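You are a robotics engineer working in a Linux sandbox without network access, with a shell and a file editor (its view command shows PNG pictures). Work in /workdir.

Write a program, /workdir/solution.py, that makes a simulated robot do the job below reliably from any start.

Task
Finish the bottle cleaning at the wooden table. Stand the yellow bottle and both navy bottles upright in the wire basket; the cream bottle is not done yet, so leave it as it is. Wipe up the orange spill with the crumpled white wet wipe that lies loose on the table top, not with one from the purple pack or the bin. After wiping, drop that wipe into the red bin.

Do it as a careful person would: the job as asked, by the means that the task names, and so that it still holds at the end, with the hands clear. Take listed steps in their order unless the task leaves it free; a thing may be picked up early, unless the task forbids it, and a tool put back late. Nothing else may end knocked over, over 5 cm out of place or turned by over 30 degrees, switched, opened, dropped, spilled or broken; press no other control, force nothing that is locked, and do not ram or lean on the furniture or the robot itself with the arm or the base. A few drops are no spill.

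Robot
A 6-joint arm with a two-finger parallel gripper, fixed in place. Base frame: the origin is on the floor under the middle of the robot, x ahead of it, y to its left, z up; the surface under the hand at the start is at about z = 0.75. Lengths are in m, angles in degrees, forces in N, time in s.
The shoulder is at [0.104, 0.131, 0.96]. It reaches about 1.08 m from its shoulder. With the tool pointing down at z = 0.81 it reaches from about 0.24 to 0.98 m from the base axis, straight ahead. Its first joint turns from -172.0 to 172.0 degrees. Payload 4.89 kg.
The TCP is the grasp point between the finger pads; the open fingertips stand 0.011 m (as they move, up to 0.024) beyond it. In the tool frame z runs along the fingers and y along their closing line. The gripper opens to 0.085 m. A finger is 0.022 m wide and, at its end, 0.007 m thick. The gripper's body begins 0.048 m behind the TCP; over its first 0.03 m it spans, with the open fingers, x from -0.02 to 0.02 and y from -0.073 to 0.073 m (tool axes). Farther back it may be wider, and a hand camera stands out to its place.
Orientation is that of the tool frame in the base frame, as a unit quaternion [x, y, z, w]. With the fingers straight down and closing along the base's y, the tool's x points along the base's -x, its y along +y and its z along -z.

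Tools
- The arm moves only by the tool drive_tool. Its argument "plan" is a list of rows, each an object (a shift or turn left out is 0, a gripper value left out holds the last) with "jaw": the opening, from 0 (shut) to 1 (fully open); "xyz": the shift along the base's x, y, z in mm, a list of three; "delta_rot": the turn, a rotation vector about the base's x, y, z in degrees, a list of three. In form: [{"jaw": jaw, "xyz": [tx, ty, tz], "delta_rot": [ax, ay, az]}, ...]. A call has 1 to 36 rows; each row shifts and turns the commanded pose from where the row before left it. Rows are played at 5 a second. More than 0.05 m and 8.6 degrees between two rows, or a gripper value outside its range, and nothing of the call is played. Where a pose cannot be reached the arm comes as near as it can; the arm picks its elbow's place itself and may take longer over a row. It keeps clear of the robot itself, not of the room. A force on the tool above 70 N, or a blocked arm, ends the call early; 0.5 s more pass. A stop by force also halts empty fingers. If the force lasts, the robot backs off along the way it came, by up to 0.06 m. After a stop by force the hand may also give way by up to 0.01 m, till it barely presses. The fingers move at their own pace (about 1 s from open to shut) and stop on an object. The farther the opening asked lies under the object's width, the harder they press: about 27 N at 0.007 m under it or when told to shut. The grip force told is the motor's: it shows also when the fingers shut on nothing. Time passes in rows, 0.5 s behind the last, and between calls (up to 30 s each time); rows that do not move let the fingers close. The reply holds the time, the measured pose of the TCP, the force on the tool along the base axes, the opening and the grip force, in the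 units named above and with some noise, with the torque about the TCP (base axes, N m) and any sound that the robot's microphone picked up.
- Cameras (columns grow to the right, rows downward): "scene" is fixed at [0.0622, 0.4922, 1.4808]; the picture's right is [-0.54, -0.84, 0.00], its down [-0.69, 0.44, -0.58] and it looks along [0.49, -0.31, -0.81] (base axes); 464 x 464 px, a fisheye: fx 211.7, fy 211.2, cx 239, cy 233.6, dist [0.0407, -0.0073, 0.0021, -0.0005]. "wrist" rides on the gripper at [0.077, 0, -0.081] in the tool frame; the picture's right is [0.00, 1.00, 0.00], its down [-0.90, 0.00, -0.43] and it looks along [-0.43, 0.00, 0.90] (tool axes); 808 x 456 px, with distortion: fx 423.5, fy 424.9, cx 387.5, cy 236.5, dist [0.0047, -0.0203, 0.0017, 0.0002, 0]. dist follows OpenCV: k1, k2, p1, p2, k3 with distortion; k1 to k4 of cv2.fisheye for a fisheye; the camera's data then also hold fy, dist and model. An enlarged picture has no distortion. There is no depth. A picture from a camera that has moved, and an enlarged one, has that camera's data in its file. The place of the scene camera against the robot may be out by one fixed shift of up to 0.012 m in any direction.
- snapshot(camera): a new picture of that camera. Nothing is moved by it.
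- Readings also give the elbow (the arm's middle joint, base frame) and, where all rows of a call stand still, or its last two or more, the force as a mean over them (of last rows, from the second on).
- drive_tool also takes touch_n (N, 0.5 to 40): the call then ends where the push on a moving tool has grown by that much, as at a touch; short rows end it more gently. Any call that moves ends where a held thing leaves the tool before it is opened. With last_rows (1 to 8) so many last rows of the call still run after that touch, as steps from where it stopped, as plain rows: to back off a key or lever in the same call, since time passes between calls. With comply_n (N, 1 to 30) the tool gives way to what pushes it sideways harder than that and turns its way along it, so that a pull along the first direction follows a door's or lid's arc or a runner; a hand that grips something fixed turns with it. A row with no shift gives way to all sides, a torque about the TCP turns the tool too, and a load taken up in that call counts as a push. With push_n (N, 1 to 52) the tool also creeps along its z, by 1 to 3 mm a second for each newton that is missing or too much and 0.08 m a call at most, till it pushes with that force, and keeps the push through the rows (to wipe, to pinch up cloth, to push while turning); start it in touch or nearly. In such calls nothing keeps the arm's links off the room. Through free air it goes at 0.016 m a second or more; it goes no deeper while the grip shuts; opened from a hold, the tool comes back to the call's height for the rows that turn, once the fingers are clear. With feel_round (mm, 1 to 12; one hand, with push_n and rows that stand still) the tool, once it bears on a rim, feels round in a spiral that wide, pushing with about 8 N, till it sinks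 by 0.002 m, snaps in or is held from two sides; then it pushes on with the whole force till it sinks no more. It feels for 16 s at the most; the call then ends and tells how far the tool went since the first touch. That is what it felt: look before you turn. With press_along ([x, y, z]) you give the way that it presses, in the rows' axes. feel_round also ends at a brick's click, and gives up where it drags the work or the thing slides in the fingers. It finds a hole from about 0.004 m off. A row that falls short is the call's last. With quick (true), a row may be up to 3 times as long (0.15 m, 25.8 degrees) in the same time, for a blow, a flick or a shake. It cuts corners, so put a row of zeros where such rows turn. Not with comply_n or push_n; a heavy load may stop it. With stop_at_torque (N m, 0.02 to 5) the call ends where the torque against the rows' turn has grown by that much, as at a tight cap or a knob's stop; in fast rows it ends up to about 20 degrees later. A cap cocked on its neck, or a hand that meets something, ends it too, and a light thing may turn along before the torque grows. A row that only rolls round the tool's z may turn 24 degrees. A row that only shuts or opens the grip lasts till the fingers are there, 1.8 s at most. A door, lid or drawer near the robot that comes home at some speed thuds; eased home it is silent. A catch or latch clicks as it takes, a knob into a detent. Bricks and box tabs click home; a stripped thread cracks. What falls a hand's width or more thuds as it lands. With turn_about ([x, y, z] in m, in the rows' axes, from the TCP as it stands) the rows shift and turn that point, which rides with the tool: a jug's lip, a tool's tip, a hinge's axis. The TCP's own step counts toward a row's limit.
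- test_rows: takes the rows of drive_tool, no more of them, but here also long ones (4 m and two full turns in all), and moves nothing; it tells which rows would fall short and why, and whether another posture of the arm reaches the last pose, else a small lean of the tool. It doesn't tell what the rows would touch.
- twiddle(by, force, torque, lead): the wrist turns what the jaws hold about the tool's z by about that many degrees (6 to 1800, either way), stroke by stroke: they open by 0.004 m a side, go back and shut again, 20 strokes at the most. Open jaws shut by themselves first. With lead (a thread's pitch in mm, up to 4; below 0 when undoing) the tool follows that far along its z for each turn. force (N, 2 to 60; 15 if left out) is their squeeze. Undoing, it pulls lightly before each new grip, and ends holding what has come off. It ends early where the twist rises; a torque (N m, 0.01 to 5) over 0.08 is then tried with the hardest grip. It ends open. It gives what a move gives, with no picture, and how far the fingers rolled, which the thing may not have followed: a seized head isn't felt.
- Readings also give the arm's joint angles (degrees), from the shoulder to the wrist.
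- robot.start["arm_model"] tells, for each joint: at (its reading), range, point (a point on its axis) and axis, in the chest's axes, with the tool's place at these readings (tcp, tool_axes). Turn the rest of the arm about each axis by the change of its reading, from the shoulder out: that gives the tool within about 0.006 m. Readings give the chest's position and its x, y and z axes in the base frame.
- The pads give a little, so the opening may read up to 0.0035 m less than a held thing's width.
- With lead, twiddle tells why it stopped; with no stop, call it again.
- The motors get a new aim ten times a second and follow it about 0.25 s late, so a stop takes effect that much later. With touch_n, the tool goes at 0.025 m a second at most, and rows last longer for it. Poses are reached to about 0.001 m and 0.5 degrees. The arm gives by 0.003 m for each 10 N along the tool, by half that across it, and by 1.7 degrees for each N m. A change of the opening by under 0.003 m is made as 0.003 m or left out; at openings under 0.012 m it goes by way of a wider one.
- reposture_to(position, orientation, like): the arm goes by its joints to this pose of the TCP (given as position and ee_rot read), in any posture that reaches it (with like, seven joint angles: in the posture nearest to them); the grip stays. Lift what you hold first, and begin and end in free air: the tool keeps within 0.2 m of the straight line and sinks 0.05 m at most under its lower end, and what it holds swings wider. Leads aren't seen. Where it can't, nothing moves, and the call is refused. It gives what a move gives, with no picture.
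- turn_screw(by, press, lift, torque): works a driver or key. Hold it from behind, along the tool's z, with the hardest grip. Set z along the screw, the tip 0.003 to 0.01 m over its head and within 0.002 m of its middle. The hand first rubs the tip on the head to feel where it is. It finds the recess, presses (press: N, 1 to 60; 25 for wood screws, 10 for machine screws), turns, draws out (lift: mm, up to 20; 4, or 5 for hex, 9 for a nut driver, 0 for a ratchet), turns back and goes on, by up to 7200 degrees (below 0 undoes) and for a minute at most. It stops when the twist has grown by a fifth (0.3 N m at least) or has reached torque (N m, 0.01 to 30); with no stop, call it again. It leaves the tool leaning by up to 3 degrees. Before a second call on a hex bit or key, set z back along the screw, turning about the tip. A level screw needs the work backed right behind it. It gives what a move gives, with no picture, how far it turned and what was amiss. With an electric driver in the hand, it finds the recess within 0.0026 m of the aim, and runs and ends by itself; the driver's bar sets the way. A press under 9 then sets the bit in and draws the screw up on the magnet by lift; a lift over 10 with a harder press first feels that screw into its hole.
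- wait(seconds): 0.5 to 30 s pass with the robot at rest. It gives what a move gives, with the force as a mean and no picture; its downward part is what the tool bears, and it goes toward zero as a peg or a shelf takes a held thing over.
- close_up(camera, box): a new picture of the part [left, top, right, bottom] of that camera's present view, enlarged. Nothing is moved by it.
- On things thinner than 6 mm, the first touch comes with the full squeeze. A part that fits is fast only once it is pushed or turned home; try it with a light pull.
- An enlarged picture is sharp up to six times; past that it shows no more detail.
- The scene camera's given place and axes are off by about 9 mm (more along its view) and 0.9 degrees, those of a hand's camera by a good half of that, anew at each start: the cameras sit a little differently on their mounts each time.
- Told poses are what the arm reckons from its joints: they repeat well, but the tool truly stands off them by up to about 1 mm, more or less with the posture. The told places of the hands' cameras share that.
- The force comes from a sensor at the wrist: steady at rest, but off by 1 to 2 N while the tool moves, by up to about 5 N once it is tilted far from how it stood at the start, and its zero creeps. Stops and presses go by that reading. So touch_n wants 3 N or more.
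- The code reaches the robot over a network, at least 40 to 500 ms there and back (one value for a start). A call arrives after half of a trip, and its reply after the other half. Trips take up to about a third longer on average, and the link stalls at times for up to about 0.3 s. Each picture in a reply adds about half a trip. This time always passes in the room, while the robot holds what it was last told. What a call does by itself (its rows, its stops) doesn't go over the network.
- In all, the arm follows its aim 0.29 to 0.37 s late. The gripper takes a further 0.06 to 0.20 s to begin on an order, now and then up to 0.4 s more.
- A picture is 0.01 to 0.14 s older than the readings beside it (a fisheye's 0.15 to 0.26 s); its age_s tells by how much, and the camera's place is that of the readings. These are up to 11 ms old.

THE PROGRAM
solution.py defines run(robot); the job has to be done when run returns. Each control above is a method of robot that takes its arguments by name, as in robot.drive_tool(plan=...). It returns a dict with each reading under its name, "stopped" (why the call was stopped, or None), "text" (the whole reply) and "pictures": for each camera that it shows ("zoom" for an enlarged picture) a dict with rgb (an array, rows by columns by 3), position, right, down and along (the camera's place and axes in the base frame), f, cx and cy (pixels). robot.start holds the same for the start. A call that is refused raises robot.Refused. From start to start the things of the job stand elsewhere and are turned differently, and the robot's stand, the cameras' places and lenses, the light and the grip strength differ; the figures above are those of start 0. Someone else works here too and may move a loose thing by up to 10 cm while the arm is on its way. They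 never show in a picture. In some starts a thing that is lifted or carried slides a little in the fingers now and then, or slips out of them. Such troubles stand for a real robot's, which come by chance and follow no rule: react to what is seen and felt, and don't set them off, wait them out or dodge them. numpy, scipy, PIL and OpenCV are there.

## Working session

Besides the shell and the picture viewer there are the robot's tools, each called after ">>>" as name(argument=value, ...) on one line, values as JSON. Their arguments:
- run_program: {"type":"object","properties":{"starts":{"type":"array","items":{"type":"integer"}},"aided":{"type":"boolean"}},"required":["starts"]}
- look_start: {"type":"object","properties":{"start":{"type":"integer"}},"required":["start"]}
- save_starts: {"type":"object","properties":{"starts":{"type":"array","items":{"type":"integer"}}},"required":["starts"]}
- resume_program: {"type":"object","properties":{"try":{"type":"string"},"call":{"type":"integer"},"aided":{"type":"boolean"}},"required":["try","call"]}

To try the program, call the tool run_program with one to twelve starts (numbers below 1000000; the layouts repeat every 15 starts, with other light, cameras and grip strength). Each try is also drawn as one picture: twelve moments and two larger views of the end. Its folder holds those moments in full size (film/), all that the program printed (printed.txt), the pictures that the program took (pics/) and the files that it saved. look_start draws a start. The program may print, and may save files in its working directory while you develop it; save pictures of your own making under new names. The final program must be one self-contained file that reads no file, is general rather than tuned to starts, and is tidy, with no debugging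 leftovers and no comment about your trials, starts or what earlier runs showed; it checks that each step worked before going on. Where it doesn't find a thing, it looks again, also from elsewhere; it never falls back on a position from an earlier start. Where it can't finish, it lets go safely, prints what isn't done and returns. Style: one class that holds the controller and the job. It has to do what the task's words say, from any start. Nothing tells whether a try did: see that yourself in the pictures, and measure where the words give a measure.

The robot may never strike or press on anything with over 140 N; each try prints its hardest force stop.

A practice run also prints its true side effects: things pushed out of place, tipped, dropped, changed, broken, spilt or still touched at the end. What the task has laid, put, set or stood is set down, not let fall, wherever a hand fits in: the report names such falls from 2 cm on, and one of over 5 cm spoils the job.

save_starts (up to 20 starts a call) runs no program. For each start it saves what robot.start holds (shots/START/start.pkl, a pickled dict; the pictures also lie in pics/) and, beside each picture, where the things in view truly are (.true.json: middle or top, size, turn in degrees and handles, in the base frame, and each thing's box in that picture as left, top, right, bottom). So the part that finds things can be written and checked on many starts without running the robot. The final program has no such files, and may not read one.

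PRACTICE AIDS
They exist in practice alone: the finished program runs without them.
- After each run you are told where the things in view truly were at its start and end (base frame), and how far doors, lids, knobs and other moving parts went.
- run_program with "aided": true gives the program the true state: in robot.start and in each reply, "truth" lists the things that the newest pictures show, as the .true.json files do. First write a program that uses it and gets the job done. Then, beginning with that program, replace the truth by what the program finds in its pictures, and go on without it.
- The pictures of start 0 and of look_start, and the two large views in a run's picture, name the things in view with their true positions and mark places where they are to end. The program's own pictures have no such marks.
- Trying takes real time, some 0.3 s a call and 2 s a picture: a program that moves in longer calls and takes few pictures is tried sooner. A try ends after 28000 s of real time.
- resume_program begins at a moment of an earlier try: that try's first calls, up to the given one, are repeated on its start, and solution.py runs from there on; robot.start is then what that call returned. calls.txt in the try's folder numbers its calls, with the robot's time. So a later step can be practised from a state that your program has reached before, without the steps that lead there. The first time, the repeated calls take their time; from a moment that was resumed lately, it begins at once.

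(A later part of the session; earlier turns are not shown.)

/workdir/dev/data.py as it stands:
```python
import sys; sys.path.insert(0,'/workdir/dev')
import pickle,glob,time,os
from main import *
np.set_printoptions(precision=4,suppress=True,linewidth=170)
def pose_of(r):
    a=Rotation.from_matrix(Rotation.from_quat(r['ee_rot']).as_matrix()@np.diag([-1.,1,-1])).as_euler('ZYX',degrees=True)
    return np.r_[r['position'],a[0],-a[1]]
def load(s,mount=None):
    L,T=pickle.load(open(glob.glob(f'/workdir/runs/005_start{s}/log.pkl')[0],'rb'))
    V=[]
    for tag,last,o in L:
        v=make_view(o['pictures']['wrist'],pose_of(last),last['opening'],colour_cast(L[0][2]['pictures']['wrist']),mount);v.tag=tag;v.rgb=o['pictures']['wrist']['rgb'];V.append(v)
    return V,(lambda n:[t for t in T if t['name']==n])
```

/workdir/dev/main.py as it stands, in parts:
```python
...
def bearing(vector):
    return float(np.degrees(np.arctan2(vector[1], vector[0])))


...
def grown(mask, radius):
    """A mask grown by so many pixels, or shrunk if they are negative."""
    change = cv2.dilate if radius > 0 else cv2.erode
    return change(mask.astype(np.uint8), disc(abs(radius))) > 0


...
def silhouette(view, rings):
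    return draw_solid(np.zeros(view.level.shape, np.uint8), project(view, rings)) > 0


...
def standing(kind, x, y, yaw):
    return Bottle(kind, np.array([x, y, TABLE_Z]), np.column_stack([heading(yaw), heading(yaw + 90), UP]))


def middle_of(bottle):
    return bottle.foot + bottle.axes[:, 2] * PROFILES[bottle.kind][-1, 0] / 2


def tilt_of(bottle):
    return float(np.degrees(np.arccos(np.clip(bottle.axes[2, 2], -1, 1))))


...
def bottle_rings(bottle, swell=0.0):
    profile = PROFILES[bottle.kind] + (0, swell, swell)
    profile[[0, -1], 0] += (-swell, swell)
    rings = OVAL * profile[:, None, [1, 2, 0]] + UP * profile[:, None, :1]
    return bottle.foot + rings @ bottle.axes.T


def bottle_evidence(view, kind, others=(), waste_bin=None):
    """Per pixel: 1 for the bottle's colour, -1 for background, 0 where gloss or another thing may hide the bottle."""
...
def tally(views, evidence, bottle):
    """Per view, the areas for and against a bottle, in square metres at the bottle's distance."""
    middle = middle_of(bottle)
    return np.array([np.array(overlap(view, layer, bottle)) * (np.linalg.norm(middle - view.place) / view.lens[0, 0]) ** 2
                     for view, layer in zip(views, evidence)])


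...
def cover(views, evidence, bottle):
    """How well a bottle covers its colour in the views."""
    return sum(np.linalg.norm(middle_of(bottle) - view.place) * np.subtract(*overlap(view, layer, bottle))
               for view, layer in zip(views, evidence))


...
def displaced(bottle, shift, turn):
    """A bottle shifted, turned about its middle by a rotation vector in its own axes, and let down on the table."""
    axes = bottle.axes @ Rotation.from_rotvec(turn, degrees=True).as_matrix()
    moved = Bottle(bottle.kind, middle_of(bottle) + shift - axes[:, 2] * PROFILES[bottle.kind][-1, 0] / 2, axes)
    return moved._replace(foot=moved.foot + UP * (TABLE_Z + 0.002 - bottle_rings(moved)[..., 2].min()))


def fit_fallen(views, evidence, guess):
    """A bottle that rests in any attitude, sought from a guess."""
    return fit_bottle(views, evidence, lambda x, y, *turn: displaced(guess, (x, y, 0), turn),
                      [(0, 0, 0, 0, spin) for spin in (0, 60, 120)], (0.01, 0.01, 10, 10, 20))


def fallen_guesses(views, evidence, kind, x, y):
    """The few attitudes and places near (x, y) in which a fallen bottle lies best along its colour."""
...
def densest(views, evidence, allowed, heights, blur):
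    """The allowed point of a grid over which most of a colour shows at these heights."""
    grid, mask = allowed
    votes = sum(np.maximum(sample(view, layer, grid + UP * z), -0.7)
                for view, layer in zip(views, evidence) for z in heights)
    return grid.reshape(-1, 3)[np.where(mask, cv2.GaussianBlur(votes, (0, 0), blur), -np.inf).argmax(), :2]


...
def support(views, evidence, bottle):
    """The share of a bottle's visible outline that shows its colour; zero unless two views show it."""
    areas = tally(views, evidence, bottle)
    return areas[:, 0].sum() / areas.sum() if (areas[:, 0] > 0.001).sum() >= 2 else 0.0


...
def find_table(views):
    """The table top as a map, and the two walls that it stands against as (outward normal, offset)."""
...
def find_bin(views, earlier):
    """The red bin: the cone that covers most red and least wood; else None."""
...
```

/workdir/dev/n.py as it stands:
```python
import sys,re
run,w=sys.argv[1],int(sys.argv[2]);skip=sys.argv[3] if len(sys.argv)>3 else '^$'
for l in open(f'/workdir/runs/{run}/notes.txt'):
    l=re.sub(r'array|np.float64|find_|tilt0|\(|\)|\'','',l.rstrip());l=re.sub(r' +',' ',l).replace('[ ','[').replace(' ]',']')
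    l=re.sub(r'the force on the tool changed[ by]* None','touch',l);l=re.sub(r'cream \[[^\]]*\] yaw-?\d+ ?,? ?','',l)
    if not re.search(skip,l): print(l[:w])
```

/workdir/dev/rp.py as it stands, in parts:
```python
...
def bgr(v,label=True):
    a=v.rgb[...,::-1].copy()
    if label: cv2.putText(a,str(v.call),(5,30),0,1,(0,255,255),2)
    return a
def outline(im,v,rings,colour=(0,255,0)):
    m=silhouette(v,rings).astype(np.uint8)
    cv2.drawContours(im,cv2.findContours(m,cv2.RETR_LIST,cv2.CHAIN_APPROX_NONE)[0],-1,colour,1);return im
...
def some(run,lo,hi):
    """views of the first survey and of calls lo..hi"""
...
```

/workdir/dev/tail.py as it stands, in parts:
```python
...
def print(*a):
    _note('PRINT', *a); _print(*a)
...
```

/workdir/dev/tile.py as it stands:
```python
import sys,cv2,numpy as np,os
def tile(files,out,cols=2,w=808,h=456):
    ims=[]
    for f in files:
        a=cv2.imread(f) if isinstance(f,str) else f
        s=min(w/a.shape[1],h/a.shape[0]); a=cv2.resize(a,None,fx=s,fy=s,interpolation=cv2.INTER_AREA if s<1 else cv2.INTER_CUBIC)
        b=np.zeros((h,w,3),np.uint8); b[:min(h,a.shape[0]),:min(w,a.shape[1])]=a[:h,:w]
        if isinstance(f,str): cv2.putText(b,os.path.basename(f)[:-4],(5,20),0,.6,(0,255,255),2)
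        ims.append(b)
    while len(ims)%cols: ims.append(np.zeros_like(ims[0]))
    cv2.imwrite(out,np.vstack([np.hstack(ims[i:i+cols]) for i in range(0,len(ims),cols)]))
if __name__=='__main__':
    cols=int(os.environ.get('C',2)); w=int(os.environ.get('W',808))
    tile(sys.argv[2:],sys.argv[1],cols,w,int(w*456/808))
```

View /workdir/dev/a.png

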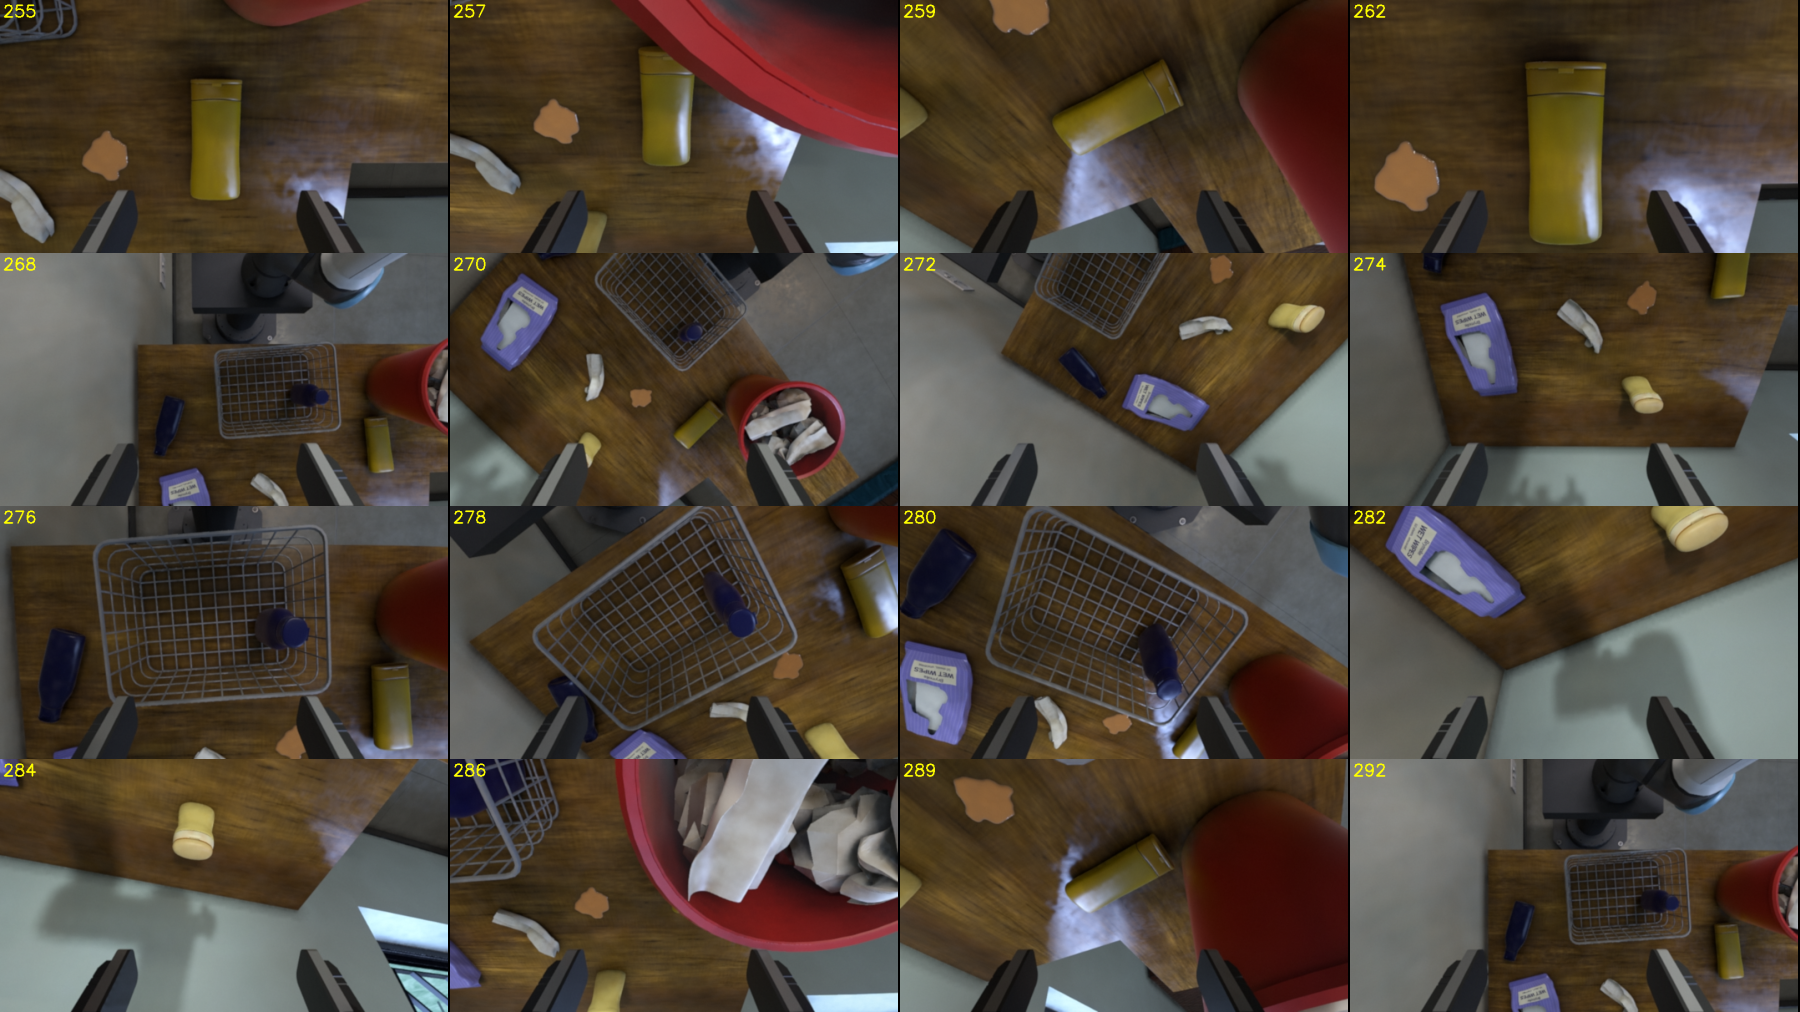

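```bash
cd /workdir/dev; cat > t62.py <<'E'
from rp import *
L,S,W=some('019_start62',268,289)
table=find_table(S); V=[v for v in W if v.call<=284]; wb=find_bin(V,None)
ev=[bottle_evidence(v,'yellow',[],wb) for v in V]
allowed = table.grid[::2, ::2], grown(table.top, 5)[::2, ::2]
def show(n,b): print(n,middle_of(b),'yaw %.0f tilt %.0f'%(bearing(b.axes[:,0]),tilt_of(b)),'axis',b.axes[:,2],'thin',b.axes[:,1],round(cover(V,ev,b)),round(support(V,ev,b),2))
xy=densest(V,ev,allowed,(0.02,0.04),2.0);print(xy)
G=fallen_guesses(V,ev,'yellow',*xy)
for g in G: show('g',g);show(' f',fit_fallen(V,ev,g))
t=displaced(displaced(standing('yellow',.566,.341,-85),0,(90,0,0)),0,(0,0,0));show('t',t);f=fit_fallen(V,ev,t);show('tf',f)
print(tally(V,ev,f)*1e4)
ims=[]
best=fit_fallen(V,ev,G[0])
for v,e in zip(V,ev):
    im=bgr(v);im[e>0]=(im[e>0]*.5+(0,0,127)).astype(np.uint8);im[e==0]//=2
    outline(im,v,bottle_rings(t));outline(im,v,bottle_rings(best),(255,0,255));ims.append(im)
tile(ims[:6],'a.png',3,600,339)
E
python3 t62.py
```

```text
[0.596 0.32 ]
g [0.59  0.29  0.821] yaw -45 tilt 45 axis [-0.5   -0.5    0.707] thin [0.5   0.5   0.707] 2348 0.67
 f [0.55  0.296 0.816] yaw -20 tilt 64 axis [-0.816 -0.373  0.442] thin [-0.22   0.907  0.36 ] 5680 0.85
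g [0.578 0.29  0.832] yaw -15 tilt 25 axis [-0.109 -0.408  0.906] thin [0.235 0.875 0.423] 2212 0.67
 f [0.548 0.3   0.808] yaw -36 tilt 70 axis [-0.886 -0.321  0.335] thin [-0.165  0.893  0.42 ] 5864 0.84
g [0.566 0.302 0.802] yaw -75 tilt 65 axis [-0.875 -0.235  0.423] thin [0.408 0.109 0.906] 1281 0.55
 f [0.546 0.303 0.803] yaw -45 tilt 75 axis [-0.928 -0.275  0.253] thin [-0.153  0.898  0.414] 5881 0.84
g [0.566 0.302 0.798] yaw 105 tilt 115 axis [ 0.875  0.235 -0.423] thin [0.408 0.109 0.906] 62 0.51
 f [0.561 0.3   0.812] yaw -39 tilt 119 axis [ 0.774  0.402 -0.489] thin [-0.013 -0.762 -0.648] 4549 0.76
t [0.566 0.341 0.771] yaw -85 tilt 90 axis [-0.996 -0.087  0.   ] thin [0. 0. 1.] 4038 0.65
tf [0.559 0.316 0.786] yaw -80 tilt 89 axis [-0.988 -0.153  0.011] thin [-0.137  0.908  0.396] 6035 0.82
[[58.828  5.597]
 [42.762  5.33 ]
 [ 0.     0.   ]
 [64.107  2.164]
 [54.472  8.97 ]
 [51.785 25.917]
 [14.408 16.225]
 [ 0.     0.   ]
 [ 0.     0.   ]]
```

View /workdir/dev/a.png

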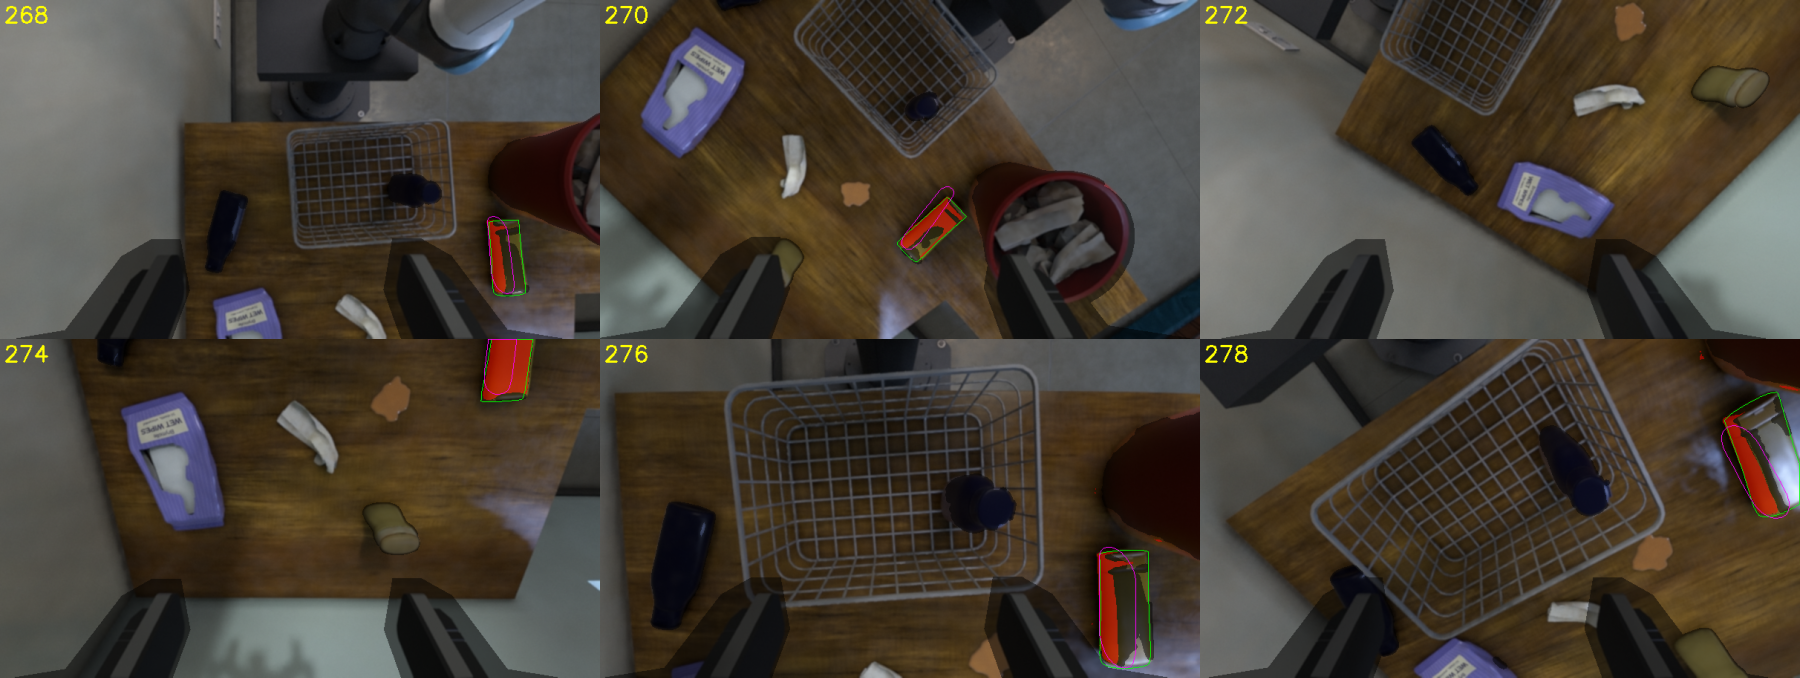

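```bash
cd /workdir/dev; cat > t62b.py <<'E'
from rp import *
L,S,W=some('019_start62',255,289)
t=displaced(standing('yellow',.566,.341,-85),0,(90,0,0))
ims=[]
for v in W:
    if v.call not in (268,270,276,278,280,289): continue
    m=silhouette(v,bottle_rings(t,-0.003))&v.free; o=silhouette(v,bottle_rings(t,0.05))&~silhouette(v,bottle_rings(t,0.006))&v.free
    im=np.full((400,600,3),255,np.uint8)
    P=lambda b,r:(np.clip((b+2.2)*230,0,599).astype(int),np.clip(350-r*500,0,399).astype(int))
    for mask,c in ((o,(0,60,160)),(m,(0,170,0))):
        x,y=P(v.blue[mask],v.red[mask]);im[y,x]=c
    for b in (-.95,-.75,-.12,0): cv2.line(im,(int((b+2.2)*230),0),(int((b+2.2)*230),399),(200,200,200))
    for r in (0,.2,.4): cv2.line(im,(0,int(350-r*500)),(599,int(350-r*500)),(200,200,200))
    x,y=P(np.array([-1.5,0.]),np.array([.1+.13*1.5,.1]));cv2.line(im,(int(x[0]),int(y[0])),(int(x[1]),int(y[1])),(255,0,0))
    cv2.putText(im,str(v.call),(5,30),0,1,(0,0,0),2);ims.append(im)
tile(ims,'a.png',3,600,400)
E
python3 t62b.py && echo ok
```

```text
ok
```

View /workdir/dev/a.png

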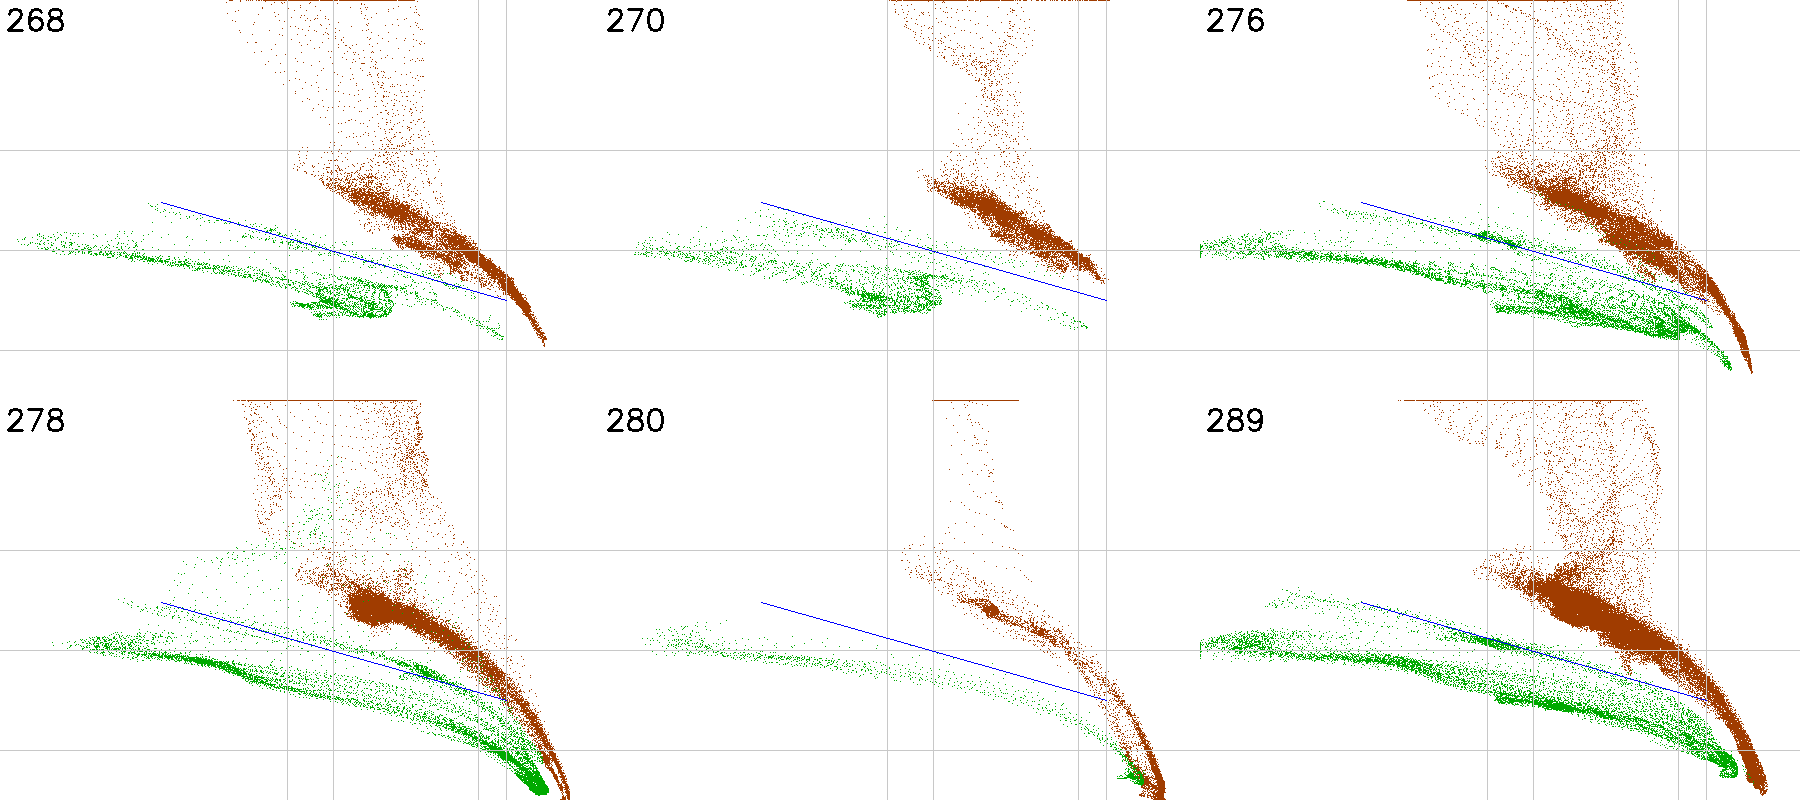

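```bash
cd /workdir/dev; cat t_fit.py; echo ------; cat t_lie.py; echo -----; cat t_plan.py; ls ../runs | tr '\n' ' '; nproc; cat ed.py
```

```text
from rp import *
from t_plan import job
import data
def err(b,T):
    ts=[t for t in T if t['name']==b.kind+' bottle']
    if not ts: return b.kind[0]+'?'
    t=min(ts,key=lambda t:np.linalg.norm(middle_of(b)-t['centre']))
    return '%s %2.0fmm t%.0f(%d)'%(b.kind[0],1000*np.linalg.norm((middle_of(b)-t['centre'])[:2]),tilt_of(b),t['tilt'])
def rep(tag,j,V,T):
    t=time.time();j.bottles=find_bottles(V,j.table,j.bin,[])
    print(tag,' | '.join(err(b,T)+' %.2f'%support(V,[bottle_evidence(v,b.kind,j.others(b),j.bin) for v in V],b) for b in j.bottles),'%.0fs'%(time.time()-t),flush=True)
def truths(V):
    return sum((v.truth for v in V),[])
if __name__=='__main__':
  for run,sets in (('013_start30',(1,68,121,159)),('014_start48',(1,47,83,110,199)),('014_start49',(1,61,118)),('016_start48',(28,))):
    j,L=job(run);V=views(L[:230])
    for s in sets:
        vs=[v for i,v in V.items() if i>=s][:6];rep(run+' %3d'%s,j,vs,truths(vs))
------
from rp import *
from t_plan import job
j,L=job('013_start30');rng=np.random.default_rng(int(sys.argv[1]));base=list(j.bottles);j.surveyed=True
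cream=[b for b in base if b.kind=='cream'];mode=sys.argv[2]
def free(b):
    s=bottle_spheres(b)
    return (room_at(s[:,:3],j.blocks(),j.table.walls)-s[:,3]).min()>-.004 and table_margin(j.table,middle_of(b))>.015
class Stop(Exception): pass
def stop(*a,**k): raise Stop()
j.set_jaws=stop
for n in range(int(sys.argv[3])):
    while True:
        j.bottles=list(cream);kind=rng.choice(['navy','yellow']);tilt=90
        if mode=='basket':
            sp=basket_spots(j.basket,[])[0];k=rng.integers(3)
            j.bottles+=[standing('navy',*sp[i][:2],rng.uniform(0,180)) for i in (1,33)[:k]]
            xy=top_of(j.basket)[:2]+rng.uniform(-.12,.12,2)
            if rng.random()<.3: tilt=rng.uniform(20,60)
        else: xy=rng.uniform(.45,1.08),rng.uniform(-.5,.4)
        b=displaced(standing(kind,*xy,rng.uniform(-180,180)),0,(tilt,0,0))
        s=bottle_spheres(b)
        if tilt<90 and (room_at(s[-1:,:3],j.blocks(),[])-s[-1:,3]).min()>.004: continue
        if free(b) and j.in_basket(b)==(mode=='basket'): break
    j.bottles.append(b);j.held=None;j.opening=.085;j.pose=np.array([.6,0,1.2,0,0.]);t=time.time()
    rel=middle_of(b)-top_of(j.basket)
    s='%s %s %4.0f t%.0f n%d'%(kind[0],np.round([rel@heading(j.basket.yaw),rel@heading(j.basket.yaw+90)],3) if mode=='basket' else middle_of(b)[:2],wrap(bearing(b.axes[:,2])-j.basket.yaw),tilt,len(j.bottles)-2)
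    if not j.grasps(b):
        w=j.way_out(b);r=''
        if w is not None:
            try: j.drag(b,w)
            except Stop: r='drag ok'
            except RuntimeError as e: r=e
        print(s,'NO GRASP',w,r,round(time.time()-t,1));continue
    try: g=j.choose_grasp(b,GOALS)
    except RuntimeError as e: print(s,e);continue
    print(s,'grasp',g.pose[3:].round(),'h%.3f'%((g.pose[:3]-b.foot)@b.axes[:,2]),g.sure,round(time.time()-t,1))
-----
from rp import *
def job(run):
    L=log(run);V=list(views(L).values())[:6]
    j=BottleCleaning(Replay(L));j.table=find_table(V[:4]);j.find_things(V);return j,L
if __name__=='__main__':
  for run in ('009_start30','009_start32'):
    j,L=job(run)
    print('rim',[round(missing_rim(v,j.basket),2) for v in views(L).values()])
    for d in ((.015,0),(0,.03),(.05,.05)): print('moved',d,[round(float(missing_rim(v,j.basket._replace(x=j.basket.x+d[0],y=j.basket.y+d[1]))),2) for i,v in views(L).items() if i in (27,28,46,47,73,114,120)])
    for b in j.loose_bottles():
        t=time.time();g,goal=j.choose_grasp(b);print(b.kind,g.pose,round(g.opening,3),round(g.cost,4),goal,round(time.time()-t,1))
002_start0 003_start0 004_start7 005_start30 005_start31 005_start32 005_start33 005_start34 005_start35 005_start36 005_start37 006_start30 007_start30 008_start30 009_start30 009_start32 010_start30 011_start30 012_start30 013_start30 013_start31 014_start48 014_start49 016_start30 016_start48 017_start50 017_start51 017_start52 017_start53 017_start54 017_start55 018_start56 018_start57 018_start58 018_start59 019_start60 019_start61 019_start62 019_start63 019_start64 2
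def sub(f,a,b,n=1):
    s=open(f).read(); assert s.count(a)>=1,(f,a); open(f,'w').write(s.replace(a,b,n))
def cut(f,a,b,new=''):
    s=open(f).read(); i=s.index(a); j=s.index(b,i) if b else len(s); open(f,'w').write(s[:i]+new+s[j:])
A,B,C,D,E,F,G=['/workdir/src/%s.py'%n for n in ('a_head','b_geo','c_view','d_bottles','e_things','f_plan','g_job')]
T='/workdir/dev/tail.py'
```

```bash
cd /workdir; python3 dev/n.py 019_start64 220 'measure|call|choose|take_view'; python3 dev/n.py 019_start60 200 'measure|call|choose|take_view' | tail -22
```

```text
[13 23s] things True, 6, [navy [0.954 -0.144 0.836] yaw46 , navy [1.017 -0.334 0.836] yaw29 , yellow [1.003 0.126 0.83] yaw49 , ], [0.357, -0.374, -0.562], [0.432, 0.211], [0.674, -0.287, 0.762], [0.6 , -0.137, 0.75]
[25 67s] pick_bottle [0.954, -0.143, 0.95 , 124.879, -10.005], 0.0367
sameness 0.75
[37 93s] set_down [0.413, -0.331, 0.982, 104.853, -9.677], navy [0.413 -0.33 0.836] yaw25 
[50 121s] pick_bottle [1.004, 0.126, 0.926, 43.338, 30.012], 0.0313
sameness 0.79
[63 152s] set_down [0.299, -0.397, 0.983, 45.073, 29.266], yellow [0.3 -0.396 0.83] yaw45 
[77 186s] pick_bottle [1.013, -0.334, 0.949, -179.959, -49.903], 0.0343
sameness 0.91
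[89 213s] set_down [0.44 , -0.399, 0.981, -104.95 , -50.229], navy [0.441 -0.396 0.836] yaw105 
PRINT Trouble: a navy bottle is not where it was.
[113 255s] things True, 9, [navy [0.414 -0.33 0.836] yaw23 , yellow [0.301 -0.397 0.83] yaw45 , navy [0.433 -0.421 0.836] yaw115], [0.357, -0.375, 180.], [0.432, 0.212], [0.674, -0.287, 0.762], [0.6 , -0.137, 0.75]
[131 304s] take_wipe [0.673, -0.287, 0.869, -138.526, -0.429], 0.0019
[138 338s] scrub [0.651, -0.13 , 1.033, -134.717, -0.317], 0.0019
residue None
hollow [0.432, 0.209, 0.992], 50
changed_area 81.3
[151 370s] bin_wipe []
PRINT The job is done.
[13 21s] things True, 6, [navy [0.925 -0.001 0.836] yaw43 , navy [0.994 -0.189 0.836] yaw125 , yellow [1.014 0.233 0.83] yaw53 , ], [0.386, -0.101, 85.125], [0.399, 0.307], [0.674, -0.039, 0.762], [0.
[24 58s] pick_bottle [0.924, -0.001, 0.951, -46.668, -0.105], 0.0367
sameness 0.78
[36 82s] set_down [0.372, -0.015, 0.981, -74.886, -0.139], navy [0.372 -0.016 0.836] yaw15 
[50 114s] pick_bottle [0.99 , -0.187, 0.95 , -165.201, -39.869], 0.0371
sameness 0.77
[63 141s] set_down [0.4 , -0.188, 0.981, -134.793, -39.695], navy [0.401 -0.187 0.836] yaw-25 
[75 164s] pick_bottle [0.997, 0.225, 0.925, 27.634, 19.953], 0.0301
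sameness 0.78
[85 184s] set_down [0.683, 0.231, 0.983, 30.128, 20.03], yellow [0.7 0.24 0.83] yaw54 
[98 207s] pick_bottle [0.7 , 0.247, 0.926, 36.614, -9.903], 0.0304
sameness 0.68
[110 232s] set_down [0.432, -0.075, 0.983, 104.774, -9.914], yellow [0.433 -0.077 0.83] yaw105 
[132 282s] take_wipe [0.673, -0.037, 0.869, -134.461, -0.317], 0.0021
[139 317s] scrub [0.544, 0.129, 1.032, -60.001, -0.298], 0.0021
residue None
hollow [0.397, 0.293, 0.992], 150
changed_area 19.9
[152 343s] bin_wipe []
PRINT The job is done.
```

```bash
cd /workdir; python3 dev/rp.py 019_start64 72 -97; python3 dev/n.py 019_start64 200 | sed -n 17,30p
```

```text
[73, 81, 85, 87, 90, 92, 94, 97]
[63 152s] set_down [0.299, -0.397, 0.983, 45.073, 29.266], yellow [0.3 -0.396 0.83] yaw45 
 measure navy [1.015 -0.334 0.836] yaw28 0.95
[68 161s] choose_grasp [1.012, -0.334, 0.915, -182.5 , -50.], 0.031, 0.0093, True
 measure navy [1.015 -0.334 0.836] yaw30 0.95
[77 186s] pick_bottle [1.013, -0.334, 0.949, -179.959, -49.903], 0.0343
[81 198s] take_view held, navy [0.44 -0.398 1.031] yaw105 , lean -50.1, rim, 0.0, None
call 83 t 205.2 row 20: touch [0.441, -0.3991, 0.92] [2.0, -0.2, 0.7]
sameness 0.91
[89 213s] set_down [0.44 , -0.399, 0.981, -104.95 , -50.229], navy [0.441 -0.396 0.836] yaw105 
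PRINT Trouble: a navy bottle is not where it was.
[113 255s] things True, 9, [navy [0.414 -0.33 0.836] yaw23 , yellow [0.301 -0.397 0.83] yaw45 , navy [0.433 -0.421 0.836] yaw115], [0.357, -0.375, 180.], [0.432, 0.212], [0.674, -0.287, 0.762], [0.6 ,
 measure navy [0.415 -0.33 0.836] yaw27 0.91
 measure yellow [0.302 -0.396 0.83] yaw45 1.0
 measure navy [0.432 -0.42 0.836] yaw119 0.99
```

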